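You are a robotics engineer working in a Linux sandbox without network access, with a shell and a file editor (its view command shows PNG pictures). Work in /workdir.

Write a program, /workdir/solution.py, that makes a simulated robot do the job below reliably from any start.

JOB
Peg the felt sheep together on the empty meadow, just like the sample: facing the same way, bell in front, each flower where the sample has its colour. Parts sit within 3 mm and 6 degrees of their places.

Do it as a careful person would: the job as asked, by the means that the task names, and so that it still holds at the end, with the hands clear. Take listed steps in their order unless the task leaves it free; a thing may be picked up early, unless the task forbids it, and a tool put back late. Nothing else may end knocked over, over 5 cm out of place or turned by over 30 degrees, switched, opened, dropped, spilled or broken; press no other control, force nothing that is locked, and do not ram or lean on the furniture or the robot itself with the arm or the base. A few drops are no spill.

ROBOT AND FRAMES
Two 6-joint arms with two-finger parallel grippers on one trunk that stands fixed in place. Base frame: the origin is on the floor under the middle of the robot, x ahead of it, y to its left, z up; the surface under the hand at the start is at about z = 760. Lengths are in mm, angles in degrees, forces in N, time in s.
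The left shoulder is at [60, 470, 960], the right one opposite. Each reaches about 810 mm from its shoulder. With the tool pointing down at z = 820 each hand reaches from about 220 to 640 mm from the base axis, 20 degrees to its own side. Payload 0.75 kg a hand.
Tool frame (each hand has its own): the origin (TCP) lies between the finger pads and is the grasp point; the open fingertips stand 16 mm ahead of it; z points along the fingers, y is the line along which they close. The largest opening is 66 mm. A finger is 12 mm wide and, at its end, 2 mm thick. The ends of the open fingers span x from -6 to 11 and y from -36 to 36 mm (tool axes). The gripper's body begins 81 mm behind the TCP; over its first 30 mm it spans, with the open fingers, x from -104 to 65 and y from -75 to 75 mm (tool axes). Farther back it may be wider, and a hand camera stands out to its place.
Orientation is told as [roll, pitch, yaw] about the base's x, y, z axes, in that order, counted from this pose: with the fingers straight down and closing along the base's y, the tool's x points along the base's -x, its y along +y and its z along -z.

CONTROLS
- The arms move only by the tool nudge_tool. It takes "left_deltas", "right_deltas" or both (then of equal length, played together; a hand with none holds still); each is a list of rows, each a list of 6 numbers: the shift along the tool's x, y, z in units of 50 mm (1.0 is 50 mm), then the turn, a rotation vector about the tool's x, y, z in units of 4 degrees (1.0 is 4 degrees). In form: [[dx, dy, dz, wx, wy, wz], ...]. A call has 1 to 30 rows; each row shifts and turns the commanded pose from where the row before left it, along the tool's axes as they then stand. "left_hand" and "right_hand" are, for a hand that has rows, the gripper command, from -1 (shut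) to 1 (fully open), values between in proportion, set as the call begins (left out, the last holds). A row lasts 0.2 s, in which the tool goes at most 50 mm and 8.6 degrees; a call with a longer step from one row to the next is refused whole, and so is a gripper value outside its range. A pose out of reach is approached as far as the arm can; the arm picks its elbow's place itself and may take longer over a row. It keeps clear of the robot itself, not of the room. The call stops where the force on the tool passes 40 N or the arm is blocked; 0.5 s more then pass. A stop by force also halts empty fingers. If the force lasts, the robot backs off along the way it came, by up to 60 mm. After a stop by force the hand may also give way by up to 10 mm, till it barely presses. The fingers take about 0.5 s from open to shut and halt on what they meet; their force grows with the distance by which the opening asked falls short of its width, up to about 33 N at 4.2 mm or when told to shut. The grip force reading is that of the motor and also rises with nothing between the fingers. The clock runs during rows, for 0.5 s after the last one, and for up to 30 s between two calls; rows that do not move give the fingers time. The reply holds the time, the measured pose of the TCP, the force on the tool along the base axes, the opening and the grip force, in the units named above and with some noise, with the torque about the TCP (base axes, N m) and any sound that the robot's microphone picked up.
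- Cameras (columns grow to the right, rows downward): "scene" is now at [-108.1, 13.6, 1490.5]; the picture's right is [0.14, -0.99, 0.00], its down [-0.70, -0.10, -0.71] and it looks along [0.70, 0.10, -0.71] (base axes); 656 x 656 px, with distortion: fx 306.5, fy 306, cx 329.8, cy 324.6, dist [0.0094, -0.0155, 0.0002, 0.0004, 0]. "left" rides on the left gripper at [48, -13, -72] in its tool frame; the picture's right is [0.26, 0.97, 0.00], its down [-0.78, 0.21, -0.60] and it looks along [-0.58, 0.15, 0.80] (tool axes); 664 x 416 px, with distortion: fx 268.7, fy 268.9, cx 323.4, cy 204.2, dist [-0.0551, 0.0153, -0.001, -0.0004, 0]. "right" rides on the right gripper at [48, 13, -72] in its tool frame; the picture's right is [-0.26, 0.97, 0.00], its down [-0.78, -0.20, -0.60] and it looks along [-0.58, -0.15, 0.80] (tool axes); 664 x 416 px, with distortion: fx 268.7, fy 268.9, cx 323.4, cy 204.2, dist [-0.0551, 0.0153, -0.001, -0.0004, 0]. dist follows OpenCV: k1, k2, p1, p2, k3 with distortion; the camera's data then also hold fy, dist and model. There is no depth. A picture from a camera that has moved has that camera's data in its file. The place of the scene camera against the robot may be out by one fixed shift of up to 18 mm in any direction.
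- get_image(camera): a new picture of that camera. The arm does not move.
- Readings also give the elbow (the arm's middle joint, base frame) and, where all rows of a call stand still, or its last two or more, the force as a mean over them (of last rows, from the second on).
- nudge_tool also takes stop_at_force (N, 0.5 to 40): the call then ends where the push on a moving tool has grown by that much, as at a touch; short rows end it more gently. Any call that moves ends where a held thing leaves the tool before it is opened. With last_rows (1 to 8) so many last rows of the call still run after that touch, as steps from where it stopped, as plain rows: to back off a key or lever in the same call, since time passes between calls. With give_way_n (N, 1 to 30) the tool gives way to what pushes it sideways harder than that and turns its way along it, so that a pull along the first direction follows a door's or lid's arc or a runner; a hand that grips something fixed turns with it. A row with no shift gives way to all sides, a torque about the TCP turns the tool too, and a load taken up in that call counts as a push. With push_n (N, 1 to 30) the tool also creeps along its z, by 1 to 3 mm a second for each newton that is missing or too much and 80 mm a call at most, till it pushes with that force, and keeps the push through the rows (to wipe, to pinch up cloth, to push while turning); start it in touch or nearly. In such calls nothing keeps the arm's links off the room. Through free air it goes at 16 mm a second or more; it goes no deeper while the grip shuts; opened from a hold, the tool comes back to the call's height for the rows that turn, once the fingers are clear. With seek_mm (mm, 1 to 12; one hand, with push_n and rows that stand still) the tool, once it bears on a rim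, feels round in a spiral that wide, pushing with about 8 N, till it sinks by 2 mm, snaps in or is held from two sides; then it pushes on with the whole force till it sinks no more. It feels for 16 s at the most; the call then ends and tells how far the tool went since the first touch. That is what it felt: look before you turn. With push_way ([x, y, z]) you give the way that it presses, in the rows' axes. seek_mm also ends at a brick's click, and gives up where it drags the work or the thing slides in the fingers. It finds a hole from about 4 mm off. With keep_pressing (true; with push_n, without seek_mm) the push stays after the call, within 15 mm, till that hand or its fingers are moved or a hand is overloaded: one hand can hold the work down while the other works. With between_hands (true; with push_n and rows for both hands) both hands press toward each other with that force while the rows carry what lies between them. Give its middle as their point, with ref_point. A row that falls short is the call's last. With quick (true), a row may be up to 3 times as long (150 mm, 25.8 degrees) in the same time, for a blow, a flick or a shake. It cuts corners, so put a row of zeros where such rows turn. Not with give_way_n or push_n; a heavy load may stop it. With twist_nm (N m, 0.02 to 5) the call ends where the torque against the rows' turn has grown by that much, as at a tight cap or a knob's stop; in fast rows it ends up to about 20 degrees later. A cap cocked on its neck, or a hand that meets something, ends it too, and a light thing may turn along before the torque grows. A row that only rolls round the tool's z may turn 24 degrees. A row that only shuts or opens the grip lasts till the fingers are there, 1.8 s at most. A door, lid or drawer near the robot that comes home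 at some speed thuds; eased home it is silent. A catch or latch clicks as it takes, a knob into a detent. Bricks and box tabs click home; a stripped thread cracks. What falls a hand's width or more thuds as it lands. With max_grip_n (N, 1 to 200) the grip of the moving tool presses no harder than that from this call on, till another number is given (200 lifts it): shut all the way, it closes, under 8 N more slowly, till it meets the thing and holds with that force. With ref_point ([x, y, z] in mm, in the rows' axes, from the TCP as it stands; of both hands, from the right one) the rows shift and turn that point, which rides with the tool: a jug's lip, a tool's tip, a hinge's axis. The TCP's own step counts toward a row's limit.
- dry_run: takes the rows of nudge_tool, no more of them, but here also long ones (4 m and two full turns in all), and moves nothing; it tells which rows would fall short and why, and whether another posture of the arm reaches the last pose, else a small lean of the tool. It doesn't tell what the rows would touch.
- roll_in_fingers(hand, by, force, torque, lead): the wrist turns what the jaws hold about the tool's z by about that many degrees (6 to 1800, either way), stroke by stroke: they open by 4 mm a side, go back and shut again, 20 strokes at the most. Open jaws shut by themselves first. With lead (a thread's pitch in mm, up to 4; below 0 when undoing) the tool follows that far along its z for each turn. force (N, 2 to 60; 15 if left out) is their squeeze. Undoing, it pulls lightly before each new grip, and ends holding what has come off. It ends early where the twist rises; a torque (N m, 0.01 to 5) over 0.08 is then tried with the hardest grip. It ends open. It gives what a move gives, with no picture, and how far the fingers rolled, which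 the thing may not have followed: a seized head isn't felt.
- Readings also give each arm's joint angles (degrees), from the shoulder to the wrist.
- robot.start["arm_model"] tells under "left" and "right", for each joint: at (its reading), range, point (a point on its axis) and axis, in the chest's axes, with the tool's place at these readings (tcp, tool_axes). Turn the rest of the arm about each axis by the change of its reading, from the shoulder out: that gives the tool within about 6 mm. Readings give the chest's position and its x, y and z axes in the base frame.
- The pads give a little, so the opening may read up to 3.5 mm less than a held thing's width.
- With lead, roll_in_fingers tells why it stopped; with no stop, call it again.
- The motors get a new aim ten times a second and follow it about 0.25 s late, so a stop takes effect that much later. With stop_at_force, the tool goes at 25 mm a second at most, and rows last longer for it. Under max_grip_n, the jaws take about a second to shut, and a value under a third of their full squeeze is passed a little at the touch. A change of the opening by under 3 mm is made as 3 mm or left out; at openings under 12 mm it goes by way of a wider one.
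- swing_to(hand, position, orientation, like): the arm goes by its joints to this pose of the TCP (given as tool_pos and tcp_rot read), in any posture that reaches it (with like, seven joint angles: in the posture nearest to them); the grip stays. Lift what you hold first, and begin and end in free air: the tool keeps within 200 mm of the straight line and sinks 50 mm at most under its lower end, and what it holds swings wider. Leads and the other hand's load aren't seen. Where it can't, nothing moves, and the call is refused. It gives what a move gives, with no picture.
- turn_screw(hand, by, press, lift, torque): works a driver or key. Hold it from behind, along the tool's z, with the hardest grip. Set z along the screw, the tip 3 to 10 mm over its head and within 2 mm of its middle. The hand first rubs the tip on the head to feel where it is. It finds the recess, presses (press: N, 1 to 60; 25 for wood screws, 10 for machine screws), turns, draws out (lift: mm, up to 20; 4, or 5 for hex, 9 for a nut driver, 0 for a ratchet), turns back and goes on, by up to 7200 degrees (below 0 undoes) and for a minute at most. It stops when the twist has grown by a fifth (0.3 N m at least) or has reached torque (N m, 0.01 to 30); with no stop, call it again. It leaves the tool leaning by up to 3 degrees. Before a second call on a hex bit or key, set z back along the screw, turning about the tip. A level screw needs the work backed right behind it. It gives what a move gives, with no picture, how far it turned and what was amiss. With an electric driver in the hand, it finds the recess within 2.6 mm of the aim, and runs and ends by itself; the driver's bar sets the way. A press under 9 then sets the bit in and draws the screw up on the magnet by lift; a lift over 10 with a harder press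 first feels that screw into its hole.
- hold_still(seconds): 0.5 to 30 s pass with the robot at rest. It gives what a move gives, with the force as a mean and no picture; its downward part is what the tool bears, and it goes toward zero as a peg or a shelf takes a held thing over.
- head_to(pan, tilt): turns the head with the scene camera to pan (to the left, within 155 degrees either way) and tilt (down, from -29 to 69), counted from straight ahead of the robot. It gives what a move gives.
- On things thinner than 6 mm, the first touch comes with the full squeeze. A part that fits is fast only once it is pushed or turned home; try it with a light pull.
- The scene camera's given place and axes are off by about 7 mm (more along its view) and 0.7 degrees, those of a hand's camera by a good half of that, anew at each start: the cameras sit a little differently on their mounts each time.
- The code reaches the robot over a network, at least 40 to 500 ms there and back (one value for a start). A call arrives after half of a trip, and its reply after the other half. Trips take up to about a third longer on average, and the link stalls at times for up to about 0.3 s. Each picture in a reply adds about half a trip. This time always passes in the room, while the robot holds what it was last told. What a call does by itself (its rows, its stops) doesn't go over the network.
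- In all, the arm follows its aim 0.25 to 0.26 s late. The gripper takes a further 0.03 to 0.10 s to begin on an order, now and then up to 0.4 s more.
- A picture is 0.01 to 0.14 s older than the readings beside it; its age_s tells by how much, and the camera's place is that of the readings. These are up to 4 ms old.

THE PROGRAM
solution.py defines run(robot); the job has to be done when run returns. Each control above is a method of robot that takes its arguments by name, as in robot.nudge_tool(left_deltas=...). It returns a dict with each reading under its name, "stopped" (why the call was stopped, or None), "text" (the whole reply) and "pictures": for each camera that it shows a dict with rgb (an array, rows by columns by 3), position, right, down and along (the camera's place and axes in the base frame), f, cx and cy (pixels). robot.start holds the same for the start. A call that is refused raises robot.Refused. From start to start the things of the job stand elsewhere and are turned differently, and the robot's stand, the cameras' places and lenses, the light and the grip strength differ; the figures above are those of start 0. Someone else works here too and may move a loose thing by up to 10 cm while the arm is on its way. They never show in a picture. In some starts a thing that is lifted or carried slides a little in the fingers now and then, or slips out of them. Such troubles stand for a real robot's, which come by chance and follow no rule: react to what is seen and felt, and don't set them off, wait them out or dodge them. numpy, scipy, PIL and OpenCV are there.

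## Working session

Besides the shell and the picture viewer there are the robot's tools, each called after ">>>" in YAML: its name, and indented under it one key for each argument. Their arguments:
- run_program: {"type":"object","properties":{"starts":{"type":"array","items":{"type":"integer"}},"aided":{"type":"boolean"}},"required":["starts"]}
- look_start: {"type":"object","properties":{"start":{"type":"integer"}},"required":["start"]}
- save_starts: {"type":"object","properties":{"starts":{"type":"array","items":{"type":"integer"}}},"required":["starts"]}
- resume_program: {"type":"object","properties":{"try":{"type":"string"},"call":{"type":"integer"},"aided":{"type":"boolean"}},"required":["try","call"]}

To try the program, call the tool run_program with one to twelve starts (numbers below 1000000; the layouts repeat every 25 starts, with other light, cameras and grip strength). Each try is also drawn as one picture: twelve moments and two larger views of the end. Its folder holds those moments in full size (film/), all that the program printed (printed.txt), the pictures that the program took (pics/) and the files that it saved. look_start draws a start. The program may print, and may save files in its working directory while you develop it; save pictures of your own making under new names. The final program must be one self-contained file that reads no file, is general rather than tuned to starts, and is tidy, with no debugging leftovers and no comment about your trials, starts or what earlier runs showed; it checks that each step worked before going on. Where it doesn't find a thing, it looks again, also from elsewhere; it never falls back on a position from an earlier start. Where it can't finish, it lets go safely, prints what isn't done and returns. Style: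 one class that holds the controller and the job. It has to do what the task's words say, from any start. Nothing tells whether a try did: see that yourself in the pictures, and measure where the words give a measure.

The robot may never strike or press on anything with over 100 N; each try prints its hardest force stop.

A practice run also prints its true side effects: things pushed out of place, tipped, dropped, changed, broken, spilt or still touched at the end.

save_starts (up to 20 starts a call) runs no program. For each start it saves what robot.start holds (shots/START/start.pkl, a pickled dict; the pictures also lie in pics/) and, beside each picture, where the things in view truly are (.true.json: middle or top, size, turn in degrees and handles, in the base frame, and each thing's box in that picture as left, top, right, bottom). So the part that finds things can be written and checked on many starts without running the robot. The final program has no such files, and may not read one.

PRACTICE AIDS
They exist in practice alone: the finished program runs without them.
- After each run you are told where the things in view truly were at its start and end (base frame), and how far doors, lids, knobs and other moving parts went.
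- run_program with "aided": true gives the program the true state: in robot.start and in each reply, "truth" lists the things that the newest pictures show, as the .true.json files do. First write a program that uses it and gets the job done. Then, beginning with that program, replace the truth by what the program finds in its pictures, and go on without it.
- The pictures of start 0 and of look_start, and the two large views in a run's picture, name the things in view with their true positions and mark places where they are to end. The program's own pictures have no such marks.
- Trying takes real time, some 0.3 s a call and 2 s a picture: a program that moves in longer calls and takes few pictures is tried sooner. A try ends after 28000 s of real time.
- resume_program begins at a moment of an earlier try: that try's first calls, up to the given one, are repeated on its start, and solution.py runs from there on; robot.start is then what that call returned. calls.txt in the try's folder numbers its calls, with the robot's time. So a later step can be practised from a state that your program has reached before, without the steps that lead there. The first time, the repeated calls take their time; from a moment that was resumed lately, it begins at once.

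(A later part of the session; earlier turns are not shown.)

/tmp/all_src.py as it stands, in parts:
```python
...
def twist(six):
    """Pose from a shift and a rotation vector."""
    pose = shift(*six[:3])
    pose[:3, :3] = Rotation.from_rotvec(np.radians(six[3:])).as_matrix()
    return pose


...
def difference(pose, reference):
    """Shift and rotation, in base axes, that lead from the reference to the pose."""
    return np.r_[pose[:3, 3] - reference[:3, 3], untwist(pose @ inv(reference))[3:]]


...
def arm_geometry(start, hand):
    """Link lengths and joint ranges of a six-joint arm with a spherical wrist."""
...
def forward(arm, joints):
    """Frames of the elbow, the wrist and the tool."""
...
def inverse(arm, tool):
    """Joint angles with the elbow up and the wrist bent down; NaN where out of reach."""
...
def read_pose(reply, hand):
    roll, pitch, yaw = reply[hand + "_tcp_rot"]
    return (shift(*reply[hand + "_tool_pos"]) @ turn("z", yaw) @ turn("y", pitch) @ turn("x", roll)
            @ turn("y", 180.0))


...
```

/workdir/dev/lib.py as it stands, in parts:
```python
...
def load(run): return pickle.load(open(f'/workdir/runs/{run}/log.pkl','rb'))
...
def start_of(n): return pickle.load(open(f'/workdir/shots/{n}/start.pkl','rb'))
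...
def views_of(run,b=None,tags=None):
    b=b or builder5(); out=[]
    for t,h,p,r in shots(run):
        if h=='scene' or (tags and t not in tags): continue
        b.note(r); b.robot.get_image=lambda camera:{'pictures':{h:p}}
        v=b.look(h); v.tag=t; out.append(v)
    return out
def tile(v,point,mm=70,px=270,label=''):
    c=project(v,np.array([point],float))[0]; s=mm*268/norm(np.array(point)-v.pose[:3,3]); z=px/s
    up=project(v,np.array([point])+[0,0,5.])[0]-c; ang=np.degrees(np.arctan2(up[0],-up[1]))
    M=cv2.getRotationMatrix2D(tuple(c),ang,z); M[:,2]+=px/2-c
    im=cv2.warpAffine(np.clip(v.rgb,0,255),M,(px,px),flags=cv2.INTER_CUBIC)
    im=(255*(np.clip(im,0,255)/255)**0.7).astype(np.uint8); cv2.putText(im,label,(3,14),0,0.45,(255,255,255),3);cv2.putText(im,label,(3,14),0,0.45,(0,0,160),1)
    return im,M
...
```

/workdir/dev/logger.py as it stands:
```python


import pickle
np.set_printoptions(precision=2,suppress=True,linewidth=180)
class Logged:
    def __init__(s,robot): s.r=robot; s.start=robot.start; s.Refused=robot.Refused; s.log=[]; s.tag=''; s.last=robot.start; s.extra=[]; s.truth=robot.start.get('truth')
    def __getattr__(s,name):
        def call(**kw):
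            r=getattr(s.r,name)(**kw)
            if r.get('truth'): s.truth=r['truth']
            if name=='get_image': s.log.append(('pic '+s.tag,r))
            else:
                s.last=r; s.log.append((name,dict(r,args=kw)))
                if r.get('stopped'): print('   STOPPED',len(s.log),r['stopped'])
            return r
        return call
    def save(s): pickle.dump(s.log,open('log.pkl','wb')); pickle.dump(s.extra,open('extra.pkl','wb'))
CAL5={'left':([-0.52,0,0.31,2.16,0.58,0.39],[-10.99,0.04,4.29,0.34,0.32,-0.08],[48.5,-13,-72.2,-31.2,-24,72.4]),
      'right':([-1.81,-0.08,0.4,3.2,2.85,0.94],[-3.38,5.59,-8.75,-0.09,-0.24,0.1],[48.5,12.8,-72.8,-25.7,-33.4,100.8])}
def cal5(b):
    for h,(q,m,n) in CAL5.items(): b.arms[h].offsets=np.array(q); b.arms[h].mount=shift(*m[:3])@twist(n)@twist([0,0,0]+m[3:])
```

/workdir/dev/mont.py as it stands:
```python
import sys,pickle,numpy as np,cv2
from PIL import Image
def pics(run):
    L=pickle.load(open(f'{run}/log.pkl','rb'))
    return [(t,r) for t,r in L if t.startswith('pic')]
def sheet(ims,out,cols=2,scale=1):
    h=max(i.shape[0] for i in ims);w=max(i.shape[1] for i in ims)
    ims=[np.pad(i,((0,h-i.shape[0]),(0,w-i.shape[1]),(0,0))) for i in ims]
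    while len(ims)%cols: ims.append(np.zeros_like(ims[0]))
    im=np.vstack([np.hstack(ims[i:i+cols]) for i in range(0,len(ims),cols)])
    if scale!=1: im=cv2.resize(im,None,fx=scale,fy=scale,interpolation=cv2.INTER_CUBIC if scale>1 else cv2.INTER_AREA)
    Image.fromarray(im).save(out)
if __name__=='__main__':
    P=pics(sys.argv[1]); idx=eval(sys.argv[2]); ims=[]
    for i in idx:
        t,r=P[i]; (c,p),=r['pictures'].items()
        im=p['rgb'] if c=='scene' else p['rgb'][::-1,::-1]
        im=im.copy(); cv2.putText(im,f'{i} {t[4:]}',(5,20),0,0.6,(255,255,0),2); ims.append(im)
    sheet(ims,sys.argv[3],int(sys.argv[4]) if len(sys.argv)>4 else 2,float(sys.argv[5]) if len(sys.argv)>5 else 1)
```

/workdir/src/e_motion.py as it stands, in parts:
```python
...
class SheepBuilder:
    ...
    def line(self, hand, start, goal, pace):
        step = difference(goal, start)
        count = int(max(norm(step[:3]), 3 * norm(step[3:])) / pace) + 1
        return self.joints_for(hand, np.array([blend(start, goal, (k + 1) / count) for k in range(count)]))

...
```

```bash
cd /workdir; cat runs/010_start5/printed.txt | head -120 | cut -c1-210
```

```text
pick leg match 1.0 58 [ 0.06 -0.    0.23  0.05 -0.11 -0.84]
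  at [ 0.27  0.82  1.26  0.33  0.85 -1.91] [ 0.8  0.6 -0.3]
  width 9.6 20.8 [-0.12  0.45  0.19  0.18  0.11 -0.11] [-0.3  0.9  0.8]
  lifted 9.6 [ 0.7  0.2 -0.3]
  observer 1.27 [338.39  44.72 859.67] [ 75.07  33.91  95.97 -69.27  55.6   37.4 ]
  measure first match 0.96 1.0 78 base [ 0.02 -0.02  0.01  0.04 -0.07 -0.03] part [-0.56  0.21  0.01 -0.34  0.27 -0.16] rel [-3.06 -1.64 11.67 -0.33  0.86  0.37]
  measure second match 0.95 0.96 77 base [ 0.02 -0.02  0.05 -0.04 -0.08  0.01] part [-0.12  0.06 -0.19 -0.47 -0.03 -0.1 ] rel [-1.51  1.4   5.25  0.01  0.17  0.79]
   error (2.2, 0) trim calls 8 [-0.5 -0.2 -1.4]
    peck [4.55 1.43 0.81] joints [-0.02 -0.28 -0.29  0.05 -0.24  0.06] [ 1.3  1.4 -0.3] 9.6
   error (0, 2.2) trim calls 8 [ 0.3 -0.2 -0.5]
    peck [1.37 3.65 0.94] joints [ 0.   -0.35 -0.15  0.08 -0.36 -0.06] [0.7 0.8 0.1] 9.6
   error (-1.5, 0) trim calls 8 [-1.2 -2.1 -0.2]
    peck [-1.56 -0.18 -1.07] joints [-0.05 -0.14 -0.27  0.09  0.08 -0.06] [-2.  -2.  -0.3] 9.6
   error (0, -1.5) trim calls 8 [-1.7 -2.5 -0.3]
    peck [-0.34 -1.06 -1.58] joints [ 0.03 -0.12 -0.21 -0.02  0.03  0.03] [-0.2 -1.  -0.3] 9.6
   error (0, 0) trim calls 8 [-1.4 -1.5  0.5]
    peck [ 0.09 -0.42 -3.76] joints [ 0.    0.22 -0.39 -0.08 -0.04  0.03] [ 0.   0.2 -1.3] 9.6
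  measure pecked match 0.95 1.0 63 base [ 0.01 -0.    0.03  0.01 -0.06 -0.05] part [-0.3   0.02 -0.49 -0.4   0.08  0.09] rel [ 0.18  0.19 -4.08 -2.05 -3.3   1.63]
  home [  2.18   1.96 -13.57] [-1.1 -0.1 -0.1] 9.6
  measure left match 0.95 1.0 102 base [ 0.09 -0.09  0.23 -0.02 -0.15 -0.03] part [-1.67  2.08  0.12 -0.25 -0.34 -0.39] rel [  0.21   0.07 -13.97  -0.33  -0.17   0.76]
pick leg match 0.94 55 [ 0.68 -0.37  0.28 -0.22  0.04 -1.3 ]
  at [ 0.02 -0.07  0.42  0.6   1.14 -2.59] [-0.1  0.4 -2. ]
  width 9.9 21.9 [ 0.29  0.28  0.26  0.17 -0.12 -0.01] [-0.4  0.3 -0.3]
  lifted 9.9 [ 0.6  0.3 -0.9]
  observer 1.36 [326.35 -21.54 873.89] [ 76.76  36.06  89.24 -70.81  47.34  66.52]
  measure first match 0.99 0.98 80 base [ 0.06 -0.03  0.06  0.09 -0.05 -0.03] part [-0.25 -0.03 -0.08 -0.77  0.07  0.41] rel [-2.84 -0.75 12.08 -0.94  0.57  0.1 ]
  measure second match 0.99 0.97 78 base [ 0.02 -0.03  0.02  0.05 -0.06 -0.05] part [-0.06 -0.11  0.01 -0.19  0.03  0.26] rel [-1.65  2.62  5.62  0.34  0.39 -0.12]
   error (0, 0) trim calls 8 [-0.7  1.1 -0.6]
    peck [-1.18 -1.25 -4.38] joints [ 0.01 -0.03  0.17 -0.03 -0.19  0.08] [-0.1  1.5  0.3] 9.6
  measure pecked match 0.99 0.96 54 base [ 0.06 -0.01  0.09  0.06 -0.04 -0.06] part [ 0.05 -0.16 -0.   -0.01  0.33  0.17] rel [ 0.19  0.04 -4.65 -0.51 -0.08  1.48]
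  home [  0.74   0.81 -13.42] [0.4 0.8 1.6] 9.6
  measure left match 1.0 0.98 104 base [ 0.08 -0.03  0.11  0.05 -0.08 -0.04] part [-0.67  0.77 -0.2  -0.45  0.12  0.12] rel [  0.     0.25 -13.81  -0.32   0.     1.12]
pick leg match 1.0 58 [ 0.04 -0.02  0.1   0.05 -0.04 -0.67]
  at [-0.77 -0.43 -0.34  0.09  0.89 -1.5 ] [-0.6  0.6 -0.5]
  width 9.9 22.2 [ 0.59  0.04  0.24  0.15 -0.13 -0.33] [ 0.6  1.6 -0.3]
  lifted 9.6 [-1.   0.4 -0.2]
  observer 1.28 [319.02  46.46 858.52] [ 77.41  33.25  97.6  -68.55  56.84  39.04]
  measure first match 0.98 1.0 57 base [ 0.06 -0.05  0.08 -0.01 -0.11 -0.04] part [-1.07  0.28 -0.15  0.05  0.28 -0.12] rel [-2.95  0.71 10.72  0.35  0.6  -0.26]
  measure second match 0.97 0.97 58 base [ 0.02 -0.03  0.03  0.03 -0.1  -0.03] part [-0.16  0.   -0.07 -0.41 -0.29 -0.26] rel [-0.29  1.39  4.43  0.25 -0.46  0.66]
   error (0, 0) trim calls 8 [ 1.   2.2 -0.4]
    peck [-0.09 -0.48 -3.  ] joints [-0.03 -0.06 -0.07  0.42  0.07 -0.12] [ 0.9  2.1 -0.3] 9.6
  measure pecked match 0.97 0.96 50 base [ 0.02 -0.02  0.04  0.01 -0.09 -0.05] part [ 0.    0.23 -0.19 -0.48  0.6   0.24] rel [ 0.24 -0.07 -3.26 -0.54 -0.46  1.12]
  home [ -0.17   1.47 -12.89] [ 0.3  1.5 -0.6] 9.6
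  measure left match 0.99 1.0 82 base [ 0.05 -0.05  0.14  0.03 -0.11 -0.03] part [-0.59  1.35 -0.49  0.24 -0.01  0.01] rel [  0.11   0.32 -14.23   0.22  -0.1    1.51]
pick leg match 0.96 60 [ 1.21 -0.75  0.19 -0.09  0.03 -0.72]
  at [-0.28  0.28  0.17 -0.08  0.57 -0.97] [ 0.4 -1.3 -0.4]
  width 9.6 22.4 [ 0.58  0.25  0.56 -0.   -0.21  0.  ] [ 0.3 -1.2  0.7]
  lifted 9.6 [-0.1 -0.2  0.4]
  observer 1.26 [317.54   9.87 858.97] [ 78.53  38.57  87.76 -65.74  59.81  34.58]
  measure first match 1.0 1.0 61 base [ 0.04 -0.03  0.03  0.05 -0.07 -0.04] part [-0.5   0.26 -0.27 -0.14  0.21  0.05] rel [-2.95 -0.96 11.21 -0.38  0.58 -0.  ]
  measure second match 0.99 0.97 63 base [ 0.03 -0.03  0.06  0.06 -0.03  0.01] part [-0.09 -0.03 -0.43  0.08  0.12 -0.02] rel [-1.21  0.9   4.45  0.28  0.14 -0.09]
   error (0, 0) trim calls 0 [-1.7 -2.1 -0.7]
    peck [-1.17  0.12 -2.62] joints [-0.02 -0.11 -0.05  0.49  0.05 -0.54] [-0.6 -2.2 -0.9] 9.6
  measure pecked match 0.98 1.0 55 base [ 0.05 -0.05  0.11  0.02 -0.04  0.02] part [-0.21 -0.18 -0.57  0.64 -0.99 -0.04] rel [ 0.08 -0.06 -3.44  0.73 -1.35  0.15]
  home [  0.93   1.22 -14.46] [ 1.2  0.9 -1.1] 9.6
  measure left match 0.97 1.0 75 base [ 0.04 -0.04  0.04  0.05 -0.07 -0.09] part [-0.53  3.29 -0.62  0.13  0.12 -0.33] rel [ -0.4   -0.1  -14.21  -0.1    0.36  -0.93]
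pick yellow match 0.96 73 [ 0.47 -0.41  1.3   0.48 -0.13 -0.79]
  at [-0.32  0.51 -0.37  1.39  0.78 -4.1 ] [ 0.2  0.9 -0.8]
  width 10.2 22.3 [ 0.25 -0.81  0.23 -0.1  -0.06 -0.44] [ 0.6  1.3 -0.2]
  lifted 10.2 [-0.4 -0.2 -0.3]
  observer 1.11 [428.72  95.17 839.21] [ 29.54  40.02  89.03  62.54  57.39 -77.58]
  measure first match 0.91 0.81 62 base [-0.02  0.02  0.01 -0.01  0.04  0.04] part [ 0.29  0.78 -0.94 -1.18 -1.77  0.06] rel [ 0.24 -0.72  6.41 -1.38 -1.78 -0.02]
  measure second match 0.89 0.83 65 base [ 0.01 -0.02  0.05 -0.07 -0.07 -0.02] part [-0.23  0.41  0.07  0.12 -0.42  0.32] rel [-2.31  2.7   8.45  0.63 -0.47  0.8 ]
   error (1.5, 0) trim calls 0 [-0.2  1.1  0. ]
    peck [ 2.02 -0.06  1.43] joints [ 0.01 -0.39 -0.28 -0.17  0.42  0.26] [-2.1 -4.3  0.4] 10.2
   error (0, 1.5) trim calls 8 [ 1.   0.7 -0.4]
    peck [1.26 1.46 0.66] joints [ 0.03 -0.4  -0.08 -0.01 -0.02  0.18] [-2.1 -1.9  0.2] 10.2
   error (-1, 0) trim calls 8 [-1.1 -2.4 -1.2]
    peck [-2.06 -1.09 -4.43] joints [-0.02  0.07 -0.06  0.06  0.12 -0.11] [-0.1 -2.2 -0.6] 10.5
   error (0, -1) trim calls 8 [ 0.1  0.4 -1.1]
    peck [ 0.65 -1.33  0.83] joints [-0.04 -0.39 -0.14  0.   -0.01 -0.14] [-0.7 -1.3  0.4] 10.5
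   error (0.5, 0.5) trim calls 8 [ 0.9 -0.2 -0.6]
    peck [0.92 0.29 1.46] joints [ 0.01 -0.4  -0.27  0.01  0.32  0.02] [-2.  -4.2  1.4] 10.5
   error (0, 0) trim calls 8 [-0.9 -2.2 -0.6]
    peck [1.85 0.27 0.55] joints [-0.09 -0.44  0.08 -0.16 -0.35 -0.05] [ 0.3 -0.8  1.8] 10.5
  measure pecked match 0.9 0.73 65 base [ 0.02 -0.01  0.04 -0.09 -0.04  0.01] part [ 0.66 -0.25 -0.28 -0.23  0.94  0.24] rel [ 0.75  2.88  0.55 -0.51 -1.25  2.09]
  home [7.92 5.79 0.26] [1.9 2.2 5.6] 10.2
  measure left match 0.82 0.02 135 base [ 0.03 -0.08  0.03  0.07  0.07 -0.05] part [0.18 0.65 0.   0.11 0.04 0.02] rel [  0.37   0.3  -12.85  -0.16  -0.05   2.53]
pick orange match 0.96 70 [ 0.26 -0.33  0.67  0.19 -0.17 -0.8 ]
  at [-0.04  0.03  0.7   0.45  0.41 -0.98] [ 0.2  0.7 -0.8]
  width 10.2 22.2 [-0.27 -0.37  0.12 -0.05  0.09 -0.2 ] [-0.2  0.  -0.4]
  lifted 10.2 [ 0.2  1.2 -0.8]
  observer 1.16 [340.07  34.12 837.92] [ 42.    34.57 100.14  72.2   46.33 -39.6 ]
  measure first match 0.98 0.77 52 base [ 0.11 -0.17  0.35  0.16 -0.02 -0.06] part [ 0.02  1.12 -0.03  1.05 -1.04  0.07] rel [ 0.23  2.29  8.74  0.53 -1.55 -0.02]
  measure second match 0.98 0.75 52 base [ 0.08 -0.12  0.23  0.1   0.01 -0.05] part [-0.09 -0.26  0.19  0.43 -0.68  0.07] rel [-0.41  2.4   6.93  1.4  -1.2   1.88]
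   error (0, 0) trim calls 8 [-0.6 -0.7 -0.8]
    peck [-1.81 -2.04 -4.68] joints [ 0.05  0.1  -0.12  0.09  0.41 -0.51] [-1.2 -1.  -1.3] 10.2
  measure pecked match 0.99 0.83 36 base [ 0.07 -0.27  0.47  0.12 -0.   -0.17] part [-2.05 -0.6  -0.75 -0.55  1.09  0.09] rel [ 0.29 -1.13 -5.18 -0.49 -1.23  3.4 ]
  home [  2.17   0.12 -14.04] [ 0.9  2.2 -1. ] 10.2
  measure left match 0.97 0.03 116 base [ 0.12 -0.13  0.19  0.08  0.03 -0.1 ] part [ 0.79  0.27  0.   -0.01  0.04 -0.  ] rel [  0.36  -1.4  -12.77   0.15  -0.11   3.55]
Traceback (most recent call last):
  File "solution.py", line 945, in run
    finally: R.save()
             ~~~~~~^^
  File "solution.py", line 856, in save
    def save(s): pickle.dump(s.log,open('log.pkl','wb')); pickle.dump(s.extra,open('extra.pkl','wb'))
                                                          ~~~~~~~~~~~^^^^^^^^^^^^^^^^^^^^^^^^^^^^^^^^
_pickle.PicklingError: Can't pickle <class '<run_path>.Thing'>: import of module '<run_path>' failed
```

View /workdir/runs/010_start5/film.png

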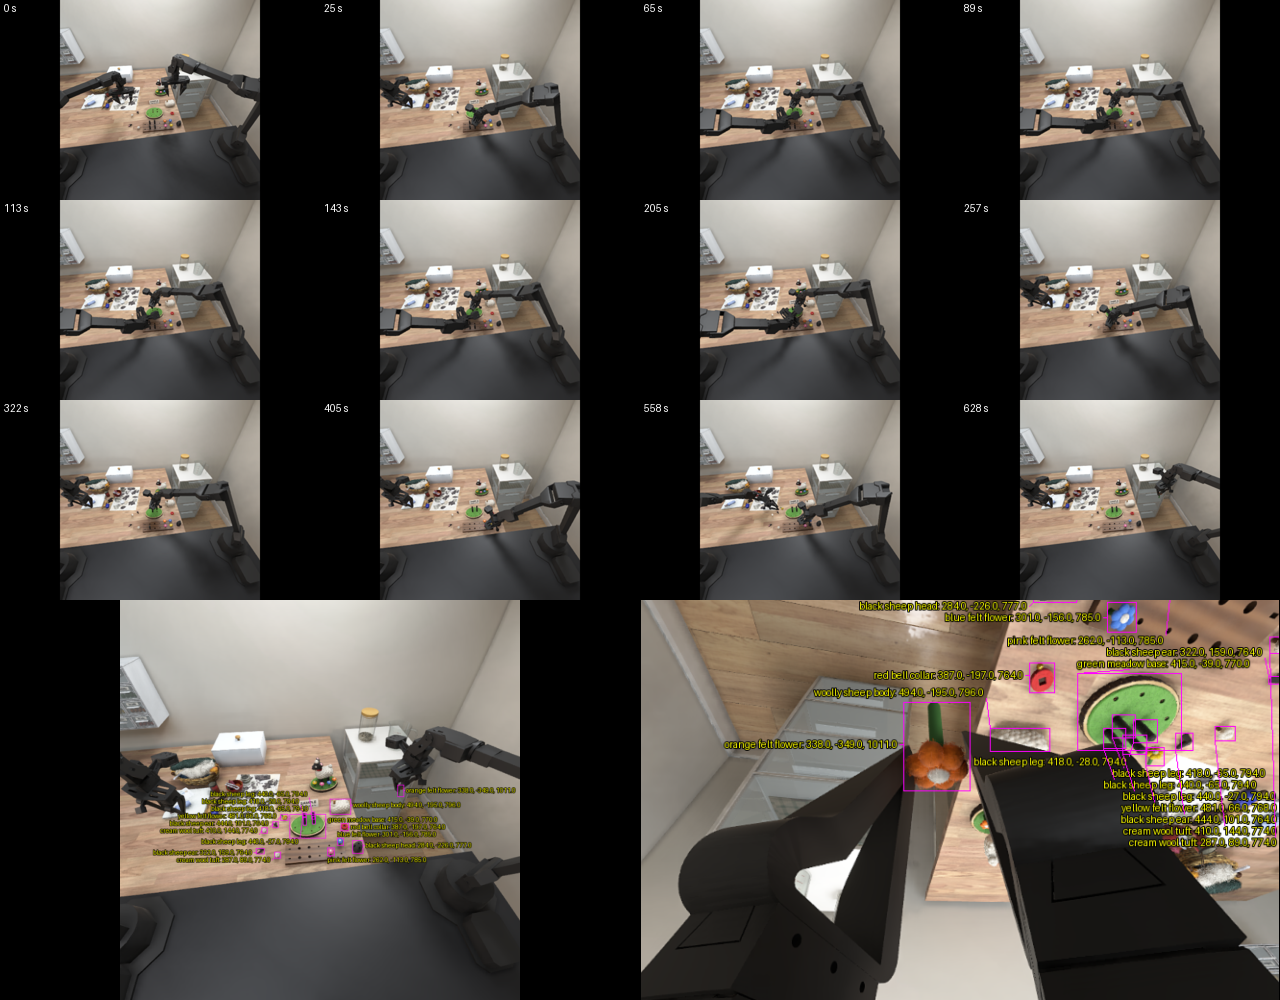

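```bash
cd /workdir; cat > dev/j1.py <<'E'
exec(open('/workdir/dev/lib.py').read())
def trace(run,h,n=5):
    st=start_of(n);arm=arm_geometry(st,h);aim=read_pose(st,h);out=[];q=inverse(arm,aim)
    for i,(t,r) in enumerate(load(run)):
        if t!='nudge_tool' or h+'_deltas' not in r['args']: continue
        C=[]
        for row in r['args'][h+'_deltas']: aim=aim@twist(np.array(row)*[50,50,50,4,4,4]);C.append(inverse(arm,aim))
        q1=inverse(arm,read_pose(r,h));out.append((i,np.array(C),q,q1,r));q=q1
        if r['stopped']: aim=read_pose(r,h)
    return out
if __name__=='__main__':
  T=trace('010_start5','right')
  for i,C,q0,q1,r in T[1:34]: print(i,len(C),'edge-q0',C[-2]-q0 if len(C)==5 else '','moved',q1-q0 if len(C)==5 else '','edge-q1',C[-2]-q1,'end-q1',C[-1]-q1)
E
python3 dev/j1.py | cut -c1-230; python3 - <<'E'
exec(open('/workdir/dev/lib.py').read())
V=views_of('010_start5');print(len(V))
ims=[tile(V[i],p,90,330,str(i))[0] for i,p in[(37,(396,10,805)),(38,(396,10,805)),(42,(396,10,805)),(44,(396,10,805)),(46,(383,-90,805)),(47,(383,-90,805)),(51,(383,-90,805)),(53,(383,-90,825))]]
sheet(ims,'v_a.png',4)
E
```

```text
3 7 edge-q0  moved  edge-q1 [-0.34  0.19 -0.4   0.43 -0.45 -0.2 ] end-q1 [ 0.03 -0.61 -0.    0.73 -0.15 -0.5 ]
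4 9 edge-q0  moved  edge-q1 [ 0.35  0.17  0.62  1.7  -0.66 -1.52] end-q1 [-0.02 -0.63  0.22  1.4  -0.36 -1.22]
5 5 edge-q0 [-0.02 -0.59  0.13  2.02  0.18 -0.54] moved [ 0.    0.   -0.06  0.68  0.4   0.49] edge-q1 [-0.03 -0.59  0.19  1.33 -0.21 -1.03] end-q1 [-0.03 -0.59  0.19  1.03 -0.51 -1.03]
6 5 edge-q0 [-0.02 -0.59  0.13  1.43 -0.83 -0.54] moved [ 0.02 -0.01 -0.05 -0.06 -0.31  0.62] edge-q1 [-0.05 -0.58  0.18  1.49 -0.52 -1.16] end-q1 [-0.05 -0.58  0.18  1.19 -0.22 -1.16]
7 5 edge-q0 [-0.02 -0.59  0.13  1.04  0.27 -0.54] moved [-0.01 -0.01  0.02 -0.27  0.33  0.85] edge-q1 [-0.01 -0.58  0.11  1.31 -0.06 -1.39] end-q1 [-0.01 -0.58  0.11  1.31 -0.36 -1.39]
8 5 edge-q0 [-0.02 -0.59  0.13  1.81 -0.72 -0.54] moved [-0.   -0.05  0.03  0.75 -0.28  0.09] edge-q1 [-0.02 -0.54  0.1   1.06 -0.44 -0.63] end-q1 [-0.02 -0.54  0.1   0.76 -0.14 -0.63]
9 5 edge-q0 [-0.02 -0.59  0.13  0.32  0.2  -0.54] moved [-0.02  0.04 -0.1   0.43  0.34 -0.61] edge-q1 [-0.   -0.63  0.22 -0.1  -0.14  0.07] end-q1 [-0.   -0.63  0.22  0.2  -0.44  0.07]
10 5 edge-q0 [-0.02 -0.59  0.13 -0.21 -0.34 -0.54] moved [-0.01 -0.03  0.02 -1.17 -0.08  0.12] edge-q1 [-0.01 -0.56  0.11  0.96 -0.26 -0.67] end-q1 [-0.01 -0.56  0.11  1.26 -0.26 -0.67]
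11 5 edge-q0 [-0.02 -0.59  0.13  1.92 -0.34 -0.54] moved [-0.02 -0.03  0.01  1.84  0.09 -0.6 ] edge-q1 [-0.   -0.56  0.12  0.08 -0.42  0.06] end-q1 [-0.   -0.56  0.12 -0.22 -0.42  0.06]
12 5 edge-q0 [-0.02  0.32  0.13 -0.66 -0.73 -0.54] moved [ 0.04  0.02 -0.06 -1.12 -0.15  0.04] edge-q1 [-0.07  0.31  0.19  0.46 -0.59 -0.58] end-q1 [-0.07 -0.49  0.19  0.76 -0.29 -0.58]
13 6 edge-q0  moved  edge-q1 [-0.05 -0.49  0.19  0.45 -0.19 -0.45] end-q1 [-0.05 -0.49  0.19  0.45 -0.19 -0.45]
14 12 edge-q0  moved  edge-q1 [-0.04 -1.04 -0.23  0.75  0.14 -0.82] end-q1 [-0.04 -0.24  0.17  0.45 -0.16 -0.52]
15 15 edge-q0  moved  edge-q1 [-0.18  0.06  0.12  0.35 -0.08 -0.24] end-q1 [ 0.19 -0.74  0.52  0.05 -0.38  0.06]
16 9 edge-q0  moved  edge-q1 [ 0.32  0.31  0.45  0.38 -0.45 -0.48] end-q1 [-0.05 -0.49  0.05  0.08 -0.15 -0.18]
21 7 edge-q0  moved  edge-q1 [-0.01  0.27  0.54 -0.22 -0.87  0.34] end-q1 [-0.01 -0.53  0.14  0.08 -0.57  0.04]
22 5 edge-q0 [ 0.01 -0.55  0.16 -0.3  -1.39 -0.09] moved [-0.01  0.03  0.04 -0.2  -0.96 -0.23] edge-q1 [ 0.03 -0.58  0.12 -0.1  -0.43  0.15] end-q1 [ 0.03 -0.58  0.12  0.2  -0.13  0.15]
23 5 edge-q0 [ 0.01 -0.55  0.16  0.6   0.27 -0.09] moved [ 0.   -0.04  0.01  0.32  0.54  0.06] edge-q1 [ 0.01 -0.51  0.16  0.28 -0.27 -0.15] end-q1 [ 0.01 -0.51  0.16 -0.02 -0.57 -0.15]
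24 5 edge-q0 [ 0.01 -0.55  0.16 -0.44 -1.03 -0.09] moved [-0.    0.01 -0.08 -0.32 -0.62  0.04] edge-q1 [ 0.02 -0.56  0.25 -0.12 -0.41 -0.13] end-q1 [ 0.02 -0.56  0.25  0.18 -0.11 -0.13]
25 5 edge-q0 [ 0.01 -0.55  0.16  0.51  0.46 -0.09] moved [ 0.02  0.05 -0.11 -0.07  0.69  0.12] edge-q1 [-0.   -0.59  0.27  0.58 -0.22 -0.2 ] end-q1 [-0.   -0.59  0.27  0.28 -0.52 -0.2 ]
26 5 edge-q0 [ 0.01 -0.55  0.16  0.21 -0.82 -0.09] moved [ 0.03 -0.08  0.12 -0.21 -0.6   0.15] edge-q1 [-0.02 -0.47  0.04  0.41 -0.22 -0.23] end-q1 [-0.02 -0.47  0.04  0.41  0.08 -0.23]
27 5 edge-q0 [ 0.01 -0.55  0.16  0.65  0.46 -0.09] moved [-0.07  0.05 -0.07  0.79  0.49 -0.39] edge-q1 [ 0.09 -0.6   0.24 -0.14 -0.04  0.3 ] end-q1 [ 0.09 -0.6   0.24 -0.44 -0.34  0.3 ]
28 5 edge-q0 [ 0.01 -0.55  0.16 -0.74 -0.61 -0.09] moved [ 0.02 -0.02 -0.06 -0.32  0.21 -0.09] edge-q1 [-0.   -0.53  0.22 -0.43 -0.82  0.  ] end-q1 [-0.   -0.53  0.22 -0.13 -0.52  0.  ]
29 5 edge-q0 [ 0.01 -0.55  0.16 -0.5  -0.89 -0.09] moved [ 0.01 -0.01 -0.06 -0.21 -0.29  0.03] edge-q1 [ 0.01 -0.54  0.22 -0.29 -0.6  -0.12] end-q1 [ 0.01 -0.54  0.22  0.01 -0.3  -0.12]
32 5 edge-q0 [ 0.01 -0.55  0.16 -0.86 -0.93 -0.09] moved [ 0.04 -0.01 -0.03 -0.3  -0.25 -0.23] edge-q1 [-0.02 -0.54  0.2  -0.56 -0.68  0.14] end-q1 [-0.02 -0.54  0.2  -0.26 -0.38  0.14]
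33 5 edge-q0 [ 0.01 -0.55  0.16 -0.78 -0.36 -0.09] moved [-0.02 -0.02 -0.02 -0.7  -0.13  0.04] edge-q1 [ 0.03 -0.52  0.18 -0.08 -0.23 -0.13] end-q1 [ 0.03 -0.52  0.18  0.22 -0.23 -0.13]
34 5 edge-q0 [ 0.01 -0.55  0.16  0.76  0.11 -0.09] moved [ 0.01  0.04 -0.2   0.2   0.64  0.07] edge-q1 [ 0.   -0.59  0.36  0.55 -0.53 -0.16] end-q1 [ 0.   -0.59  0.36  0.25 -0.83 -0.16]
35 5 edge-q0 [ 0.01 -0.55  0.16  0.57 -1.11 -0.09] moved [-0.03 -0.04 -0.09  0.11 -0.37 -0.07] edge-q1 [ 0.05 -0.51  0.25  0.46 -0.74 -0.02] end-q1 [ 0.05 -0.51  0.25  0.16 -0.44 -0.02]
36 5 edge-q0 [ 0.01 -0.55  0.16  0.58  0.07 -0.09] moved [ 0.03 -0.02 -0.03  0.34  0.44 -0.1 ] edge-q1 [-0.01 -0.53  0.19  0.25 -0.37  0.02] end-q1 [-0.01 -0.53  0.19 -0.05 -0.67  0.02]
37 5 edge-q0 [ 0.01 -0.55  0.16 -0.54 -1.   -0.09] moved [-0.03  0.01 -0.03 -0.27 -0.7  -0.19] edge-q1 [ 0.04 -0.55  0.19 -0.27 -0.31  0.1 ] end-q1 [ 0.04 -0.55  0.19  0.03 -0.01  0.1 ]
38 5 edge-q0 [ 0.01 -0.55  0.16  0.44  0.64 -0.09] moved [ 0.    0.04 -0.16  0.17  1.02  0.06] edge-q1 [ 0.01 -0.59  0.32  0.27 -0.38 -0.14] end-q1 [ 0.01 -0.59  0.32 -0.03 -0.68 -0.14]
39 5 edge-q0 [ 0.01 -0.55  0.16 -0.4  -0.96 -0.09] moved [-0.01 -0.1   0.14 -0.26 -0.43 -0.03] edge-q1 [ 0.02 -0.45  0.02 -0.14 -0.53 -0.06] end-q1 [ 0.02 -0.45  0.02  0.16 -0.23 -0.06]
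40 7 edge-q0  moved  edge-q1 [ 0.04  0.53  0.45  0.04 -0.12 -0.14] end-q1 [ 0.04 -0.27  0.45  0.04 -0.12 -0.14]
41 5 edge-q0 [ 0.41 -2.31  0.85 -0.26  0.18 -0.44] moved [-0.04 -0.84  0.1   0.01  0.62 -0.19] edge-q1 [ 0.45 -1.47  0.75 -0.27 -0.44 -0.26] end-q1 [ 0.08 -0.67  0.35  0.03 -0.74  0.04]
54
```

View /workdir/v_a.png

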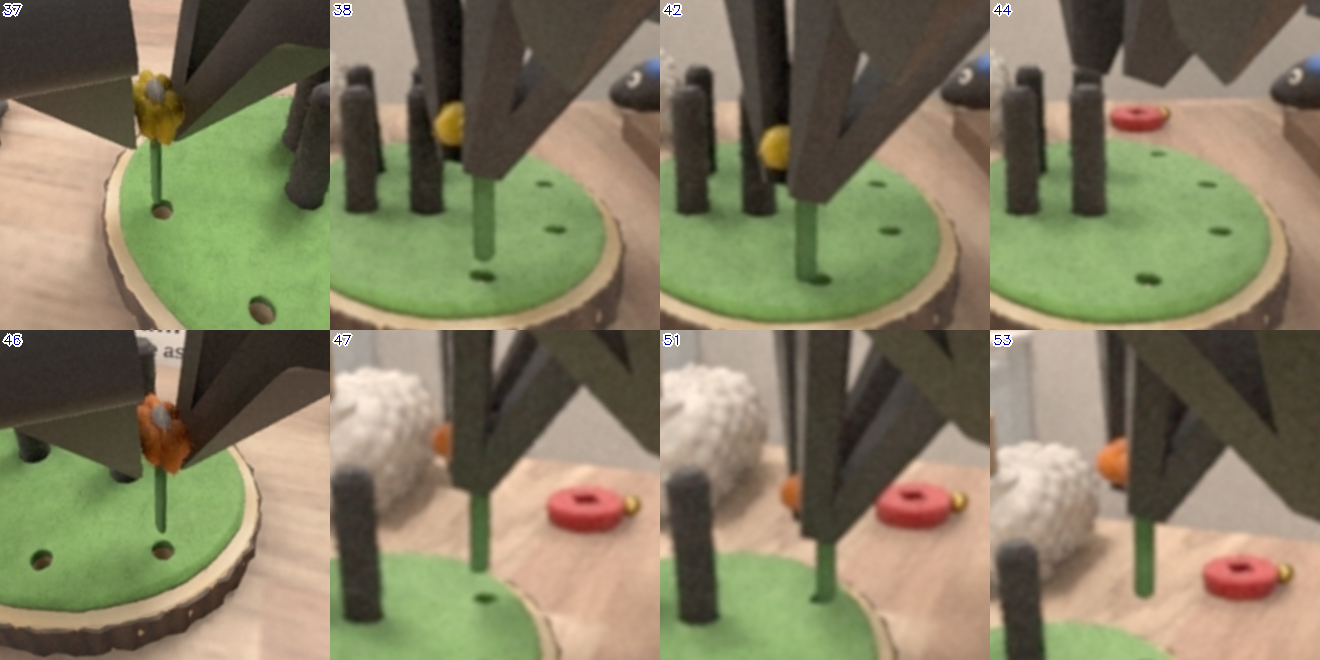

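```bash
cd /workdir; cat > dev/j2.py <<'E'
exec(open('/workdir/dev/j1.py').read().split("if __name__")[0])
T=trace('010_start5','right');arm=arm_geometry(start_of(5),'right')
S=[(C,q0,q1) for i,C,q0,q1,r in T if len(C)==5]
print(len(S))
im=np.full((600,1500,3),255,np.uint8)
for j in range(6):
    ox,oy=(j%3)*500+250,(j//3)*300+150
    cv2.line(im,(ox-240,oy),(ox+240,oy),(180,180,180));cv2.line(im,(ox,oy-140),(ox,oy+140),(180,180,180))
    for k in range(-2,3): cv2.line(im,(ox+100*k,oy-4),(ox+100*k,oy+4),(0,0,0));cv2.line(im,(ox-4,oy+100*k//2),(ox+4,oy+100*k//2),(0,0,0))
    cv2.line(im,(ox-140,oy+140),(ox+140,oy-140),(220,220,220))
    for C,q0,q1 in S:
        w=C[-2,j]-C[-1,j]
        cv2.circle(im,(int(ox+100*(C[-2,j]-q0[j])),int(oy-100*(q1[j]-q0[j]))),2,(255,0,0) if w>.1 else (0,0,255) if w<-.1 else (0,150,0),-1)
Image.fromarray(im).save('v_a.png')
# jitter in Cartesian terms
R=[]
for C,q0,q1 in S:
    R.append(np.r_[difference(forward(arm,q1)[2],forward(arm,C[-2])[2]),q1[4]])
R=np.array(R);d=np.diff(R,axis=0);print(np.median(abs(d),0)*1.48/1.41)
print(np.array([q1 for C,q0,q1 in S])[::12])
E
python3 dev/j2.py; cat dev/e5.py; head -c 1500 runs/010_start5/calls.txt
```

```text
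203
[0.76 0.92 0.59 0.31 0.24 0.18 0.33]
[[ 63.16  28.42 104.46  -6.2   19.49   5.01]
 [ 49.83  38.36  80.83   4.18  33.13 -16.41]
 [ 49.71  38.38  80.04   3.78  34.13 -17.42]
 [ 49.79  38.5   79.1    4.67  35.91 -16.22]
 [ 49.92  38.56  77.53   3.26  37.64 -15.93]
 [ 68.31  26.28 108.48 -12.47  17.39  15.45]
 [ 46.9   33.96  89.39   7.52  28.94 -20.54]
 [ 65.41  33.18  95.35  -7.84  23.83   8.42]
 [ 51.71  36.56  84.43   3.38  32.23 -14.55]
 [ 70.24  31.19  99.42 -12.52  21.38  15.24]
 [ 49.09  31.88  93.08   5.34  27.8  -18.24]
 [ 59.9   44.31  69.92 -17.05  43.36  40.45]
 [ 59.82  44.05  69.08 -15.66  44.04  39.44]
 [ 59.79  44.06  68.84 -15.64  44.95  39.11]
 [ 59.78  44.52  67.86 -16.16  45.99  38.55]
 [ 59.78  44.41  67.6  -15.34  45.95  37.36]
 [ 53.84  28.68  98.26 -14.5   30.52  30.08]]

def run(robot):
    R=Logged(robot); b=SheepBuilder(R); cal5(b); h='right'; a=b.arms[h]
    def step(dq,n=1,pad=0,**kw):
        goal=forward(a,inverse(a,a.aim)+dq)[2]
        P=[blend(a.aim,goal,k/n) for k in range(n+1)]
        rows=[(untwist(inv(p)@q)/[50,50,50,4,4,4]).tolist() for p,q in zip(P,P[1:])]+[[0.]*6]*pad
        r=R.nudge_tool(right_deltas=rows,**kw); b.note(r); a.aim=goal
        R.extra.append((R.tag,inverse(a,a.aim),a.joints.copy(),r['t'],r['right_force']))
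        return r
    try:
        for tag,s,n,pad,kw in(('plain',.12,1,0,{}),('pad',.12,1,3,{}),('fine',.12,5,0,{}),('tiny',.03,1,0,{}),('big',.4,1,0,{}),('quick',.12,1,0,dict(quick=True)),('stop',.12,1,0,dict(stop_at_force=39)),('give',.12,1,0,dict(give_way_n=30))):
            b.straight(h,shift(500,-60,930)@pointing(43,30),20) if R.extra else b.travel(h,shift(500,-60,930)@pointing(43,30))
            step(np.array([0,2.,0,0,0,0]),4); R.extra.pop()
            R.tag=tag
            for k in range(16): r=step(np.eye(6)[1]*s,n,pad,**kw)
            print(tag,r['text'][:200] if kw else '')
    finally: R.save()
1 6.2 s nudge_tool
2 11.1 s nudge_tool
3 11.2 s get_image
4 13.2 s nudge_tool
5 15.6 s nudge_tool
6 17.2 s nudge_tool
7 18.8 s nudge_tool
8 20.4 s nudge_tool
9 21.9 s nudge_tool
10 23.5 s nudge_tool
11 25.0 s nudge_tool
12 26.6 s nudge_tool
13 28.1 s nudge_tool
14 30.1 s nudge_tool
15 33.0 s nudge_tool
16 36.6 s nudge_tool
17 39.0 s nudge_tool
18 45.9 s nudge_tool
19 47.0 s nudge_tool
20 47.0 s get_image
21 47.1 s get_image
22 49.2 s nudge_tool
23 50.8 s nudge_tool
24 52.3 s nudge_tool
25 53.9 s nudge_tool
26 55.6 s nudge_tool
27 57.2 s nudge_tool
28 58.8 s nudge_tool
29 60.4 s nudge_tool
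30 61.9 s nudge_tool
31 62.0 s get_image
32 62.1 s get_image
33 63.8 s nudge_tool
34 65.3 s nudge_tool
35 66.9 s nudge_tool
36 68.4 s nudge_tool
37 70.0 s nudge_tool
38 71.5 s nudge_tool
39 73.1 s nudge_tool
40 74.7 s nudge_tool
41 76.6 s nudge_tool
42 78.2 s nudge_tool
43 79.7 s nudge_tool
44 81.3 s nudge_tool
45 82.8 s nudge_tool
46 84.4 s nudge_tool
47 85.9 s nudge_tool
48 87.5 s nudge_tool
49 89.0 s nudge_tool
50 90.6 s nudge_tool
51 92.6 s nudge_tool
52 94.1 s nudge_tool
53 95.7 s nudge_tool
54 97.2 s nudge_tool
55 98.8 s nudge_tool
56 100.3 s nudge_tool
57 101.9 s nudge_tool
58 103.4 s nudge_tool
59 105.0 s nudge_tool
60 106.6 s nudge_tool
61 108.5 s nudge_tool
62 110.3 s nudge_tool
63 111.8 s nudge_tool
64 113.4 s nudge_tool
65 114.9 s nudge_tool
66 116.5 s nudge_tool
67 118.0 s nudge_tool
68 119.6 s nudge_tool
69 121.2 s nudge_tool
70 122.7 s nudge_tool
71 124.7 s nudge_tool
72 126.2
```

View /workdir/v_a.png

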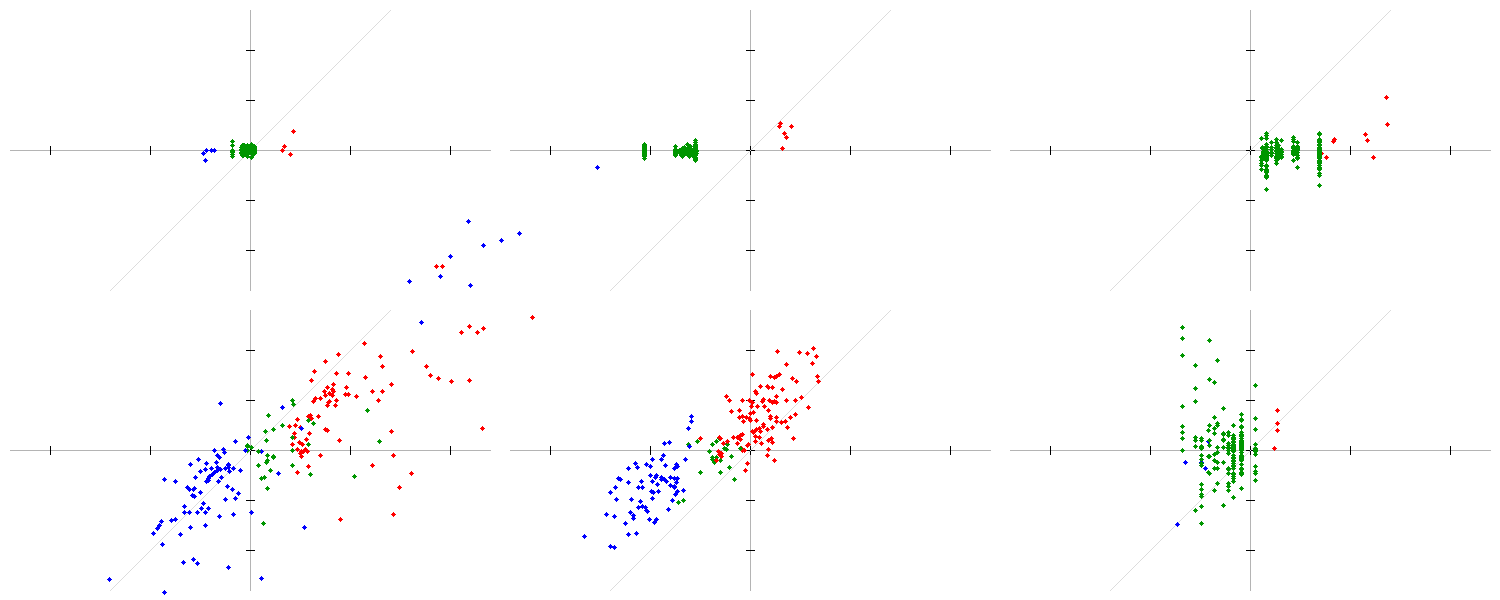

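```bash
cd /workdir; cat > dev/j3.py <<'E'
exec(open('/workdir/dev/j1.py').read().split("if __name__")[0])
T=trace('010_start5','right');arm=arm_geometry(start_of(5),'right')
for i,C,q0,q1,r in T[15:34]:
    J=np.array(r['right_joint angles']);F=forward(arm,J[[0,1,3,4,5,6]])[2]
    print(i,J,q1,r['right_tool_pos'],r['right_tcp_rot'],r['right_elbow'],'left',r['left_tool_pos'],r['left_tcp_rot'])
L=load('010_start5')
for i in(17,18,19,20,21):
    t,r=L[i]
    if t.startswith('pic'): (h,p),=r['pictures'].items();print(h,p['position'],p['along'],p['right'],p['age_s'])
print(L[21][1]['text'])
E
python3 dev/j3.py | cut -c1-260
```

```text
21 [ 49.8  38.4   0.   80.9   4.8  34.1 -16.7] [ 49.79  38.4   80.86   4.65  34.09 -16.55] [430.3, -17.8, 833.3] [-3.8, -26.6, 64.0] [209.9, -291.9, 1158.0] left [336.8, 30.3, 866.4] [53.7, -7.9, -87.0]
22 [ 49.8  38.4   0.   80.9   4.3  33.3 -16.7] [ 49.78  38.43  80.9    4.45  33.12 -16.78] [432.6, -16.2, 834.3] [-4.4, -27.4, 64.5] [209.9, -291.9, 1158.0] left [336.9, 30.4, 866.5] [53.7, -7.9, -87.0]
23 [ 49.8  38.4   0.   80.8   4.7  33.8 -16.7] [ 49.78  38.39  80.91   4.77  33.66 -16.72] [431.0, -16.9, 833.9] [-3.9, -27.0, 64.1] [209.9, -291.9, 1158.0] left [337.0, 30.4, 866.6] [53.7, -8.0, -87.0]
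24 [ 49.8  38.4   0.   80.8   4.3  33.1 -16.6] [ 49.78  38.39  80.82   4.46  33.04 -16.68] [433.1, -15.6, 835.3] [-4.4, -27.6, 64.4] [209.9, -291.9, 1158.0] left [337.2, 30.1, 866.6] [53.7, -8.0, -86.9]
25 [ 49.8  38.4   0.   80.8   4.4  33.7 -16.6] [ 49.8   38.44  80.71   4.39  33.73 -16.56] [431.9, -16.7, 834.4] [-4.2, -27.0, 64.3] [209.9, -291.9, 1158.0] left [337.3, 30.2, 866.7] [53.7, -8.0, -86.9]
26 [ 49.8  38.4   0.   80.8   4.3  33.2 -16.6] [ 49.83  38.36  80.83   4.18  33.13 -16.41] [432.9, -15.8, 835.4] [-4.5, -27.5, 64.4] [209.9, -291.9, 1158.0] left [337.3, 30.2, 866.8] [53.7, -8.0, -86.9]
27 [ 49.8  38.4   0.   80.8   4.8  33.7 -16.6] [ 49.76  38.41  80.76   4.97  33.62 -16.8 ] [431.5, -16.1, 834.7] [-3.8, -27.2, 64.0] [209.9, -291.9, 1158.0] left [337.4, 30.2, 866.8] [53.7, -8.0, -86.9]
28 [ 49.8  38.3   0.   80.7   4.6  33.9 -16.9] [ 49.77  38.38  80.7    4.65  33.83 -16.89] [431.6, -16.6, 834.9] [-4.1, -27.0, 64.4] [209.9, -291.9, 1158.0] left [337.5, 30.2, 866.9] [53.7, -8.0, -86.9]
29 [ 49.8  38.3   0.   80.7   4.4  33.5 -16.9] [ 49.78  38.37  80.64   4.44  33.54 -16.85] [432.7, -15.9, 835.8] [-4.4, -27.3, 64.6] [209.9, -291.9, 1158.0] left [337.6, 30.3, 867.0] [53.8, -8.0, -86.9]
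32 [ 49.8  38.3   0.   80.6   4.2  33.4 -17.2] [ 49.82  38.36  80.61   4.14  33.28 -17.08] [433.5, -15.3, 836.5] [-4.9, -27.5, 65.2] [209.9, -291.9, 1158.0] left [337.6, 30.3, 867.0] [53.8, -8.0, -86.9]
33 [ 49.8  38.3   0.   80.6   3.4  33.2 -17. ] [ 49.8   38.34  80.59   3.44  33.16 -17.04] [435.0, -15.9, 837.0] [-5.6, -27.5, 65.8] [209.9, -291.9, 1158.0] left [337.7, 30.3, 867.1] [53.8, -8.0, -86.9]
34 [ 49.8  38.3   0.   80.5   3.7  33.8 -17. ] [ 49.82  38.38  80.39   3.65  33.79 -16.96] [433.9, -16.2, 836.8] [-5.2, -27.1, 65.5] [209.9, -291.9, 1158.0] left [337.7, 30.3, 867.1] [53.8, -8.0, -86.8]
35 [ 49.8  38.3   0.   80.3   3.6  33.5 -16.9] [ 49.78  38.34  80.3    3.75  33.42 -17.03] [435.2, -15.0, 838.4] [-5.3, -27.6, 65.5] [209.9, -291.9, 1158.0] left [337.6, 30.3, 866.9] [53.8, -8.1, -86.8]
36 [ 49.8  38.3   0.   80.3   4.1  33.9 -17.2] [ 49.81  38.32  80.27   4.09  33.86 -17.14] [433.7, -15.2, 838.1] [-4.9, -27.3, 65.3] [209.9, -291.9, 1158.0] left [337.6, 30.4, 867.0] [53.8, -8.1, -86.8]
37 [ 49.8  38.3   0.   80.2   3.6  33.2 -17.2] [ 49.78  38.33  80.25   3.82  33.16 -17.32] [435.9, -14.1, 839.3] [-5.5, -27.9, 65.8] [209.9, -291.9, 1158.0] left [337.7, 30.4, 867.0] [53.8, -8.1, -86.8]
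38 [ 49.8  38.3   0.   80.2   3.9  34.1 -17.2] [ 49.78  38.36  80.08   3.98  34.18 -17.26] [434.0, -15.5, 838.3] [-5.0, -27.1, 65.5] [210.0, -292.1, 1159.0] left [337.7, 30.4, 867.0] [53.8, -8.1, -86.8]
39 [ 49.8  38.3   0.   80.2   3.6  33.8 -17.2] [ 49.77  38.26  80.23   3.72  33.75 -17.29] [435.0, -15.4, 839.1] [-5.4, -27.4, 65.8] [210.0, -292.1, 1159.0] left [337.8, 30.4, 867.1] [53.8, -8.1, -86.8]
40 [ 49.7  39.2   0.   79.9   3.7  33.6 -17.3] [ 49.75  39.22  79.94   3.77  33.51 -17.23] [435.3, -15.3, 831.4] [-5.2, -27.0, 65.6] [211.9, -289.8, 1155.0] left [337.8, 30.5, 867.1] [53.8, -8.1, -86.8]
41 [ 49.8  38.3   0.   80.1   3.6  34.2 -17.3] [ 49.71  38.38  80.04   3.78  34.13 -17.42] [435.1, -16.0, 838.4] [-5.3, -27.1, 65.8] [210.2, -292.2, 1158.0] left [337.9, 30.5, 867.2] [53.8, -8.1, -86.8]
right [381.  -75.4 883.1] [ 0.57  0.7  -0.44] [-0.75  0.66  0.07] 0.088
left [267.   78.7 891.4] [ 0.77 -0.58 -0.27] [0.55 0.39 0.74] 0.088
t: 49.2
left_tool_pos: [336.8, 30.3, 866.4]
left_tcp_rot: [53.7, -7.9, -87.0]
left_force: [0.8, -0.9, 0.0]
left_torque: [0.03, 0.03, -0.04]
left_gripper_width: 66.0
left_grip_force: 0.0
left_joint angles: [75.1, 33.9, 0.0, 96.0, -69.2, 55.6, 37.4]
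left_elbow: [116.1, 261.1, 1175.9]
right_tool_pos: [430.3, -17.8, 833.3]
right_tcp_rot: [-3.8, -26.6, 64.0]
right_force: [-0.5, -0.6, -0.7]
right_torque: [0.01, -0.04, 0.01]
right_gripper_width: 9.6
right_grip_force: 22.4
right_joint angles: [49.8, 38.4, 0.0, 80.9, 4.8, 34.1, -16.7]
right_elbow: [209.9, -291.9, 1158.0]
right joints allow a turn about the tool's z of: [190.0, -160.0]
chest position: [-0.1, -0.0, 960.1]
chest axes: [[1.0, 0.0, 0.0], [0.0, 1.0, 0.0], [0.0, 0.0, 1.0]]
head pan, tilt: [-7.6, 46.4]
```

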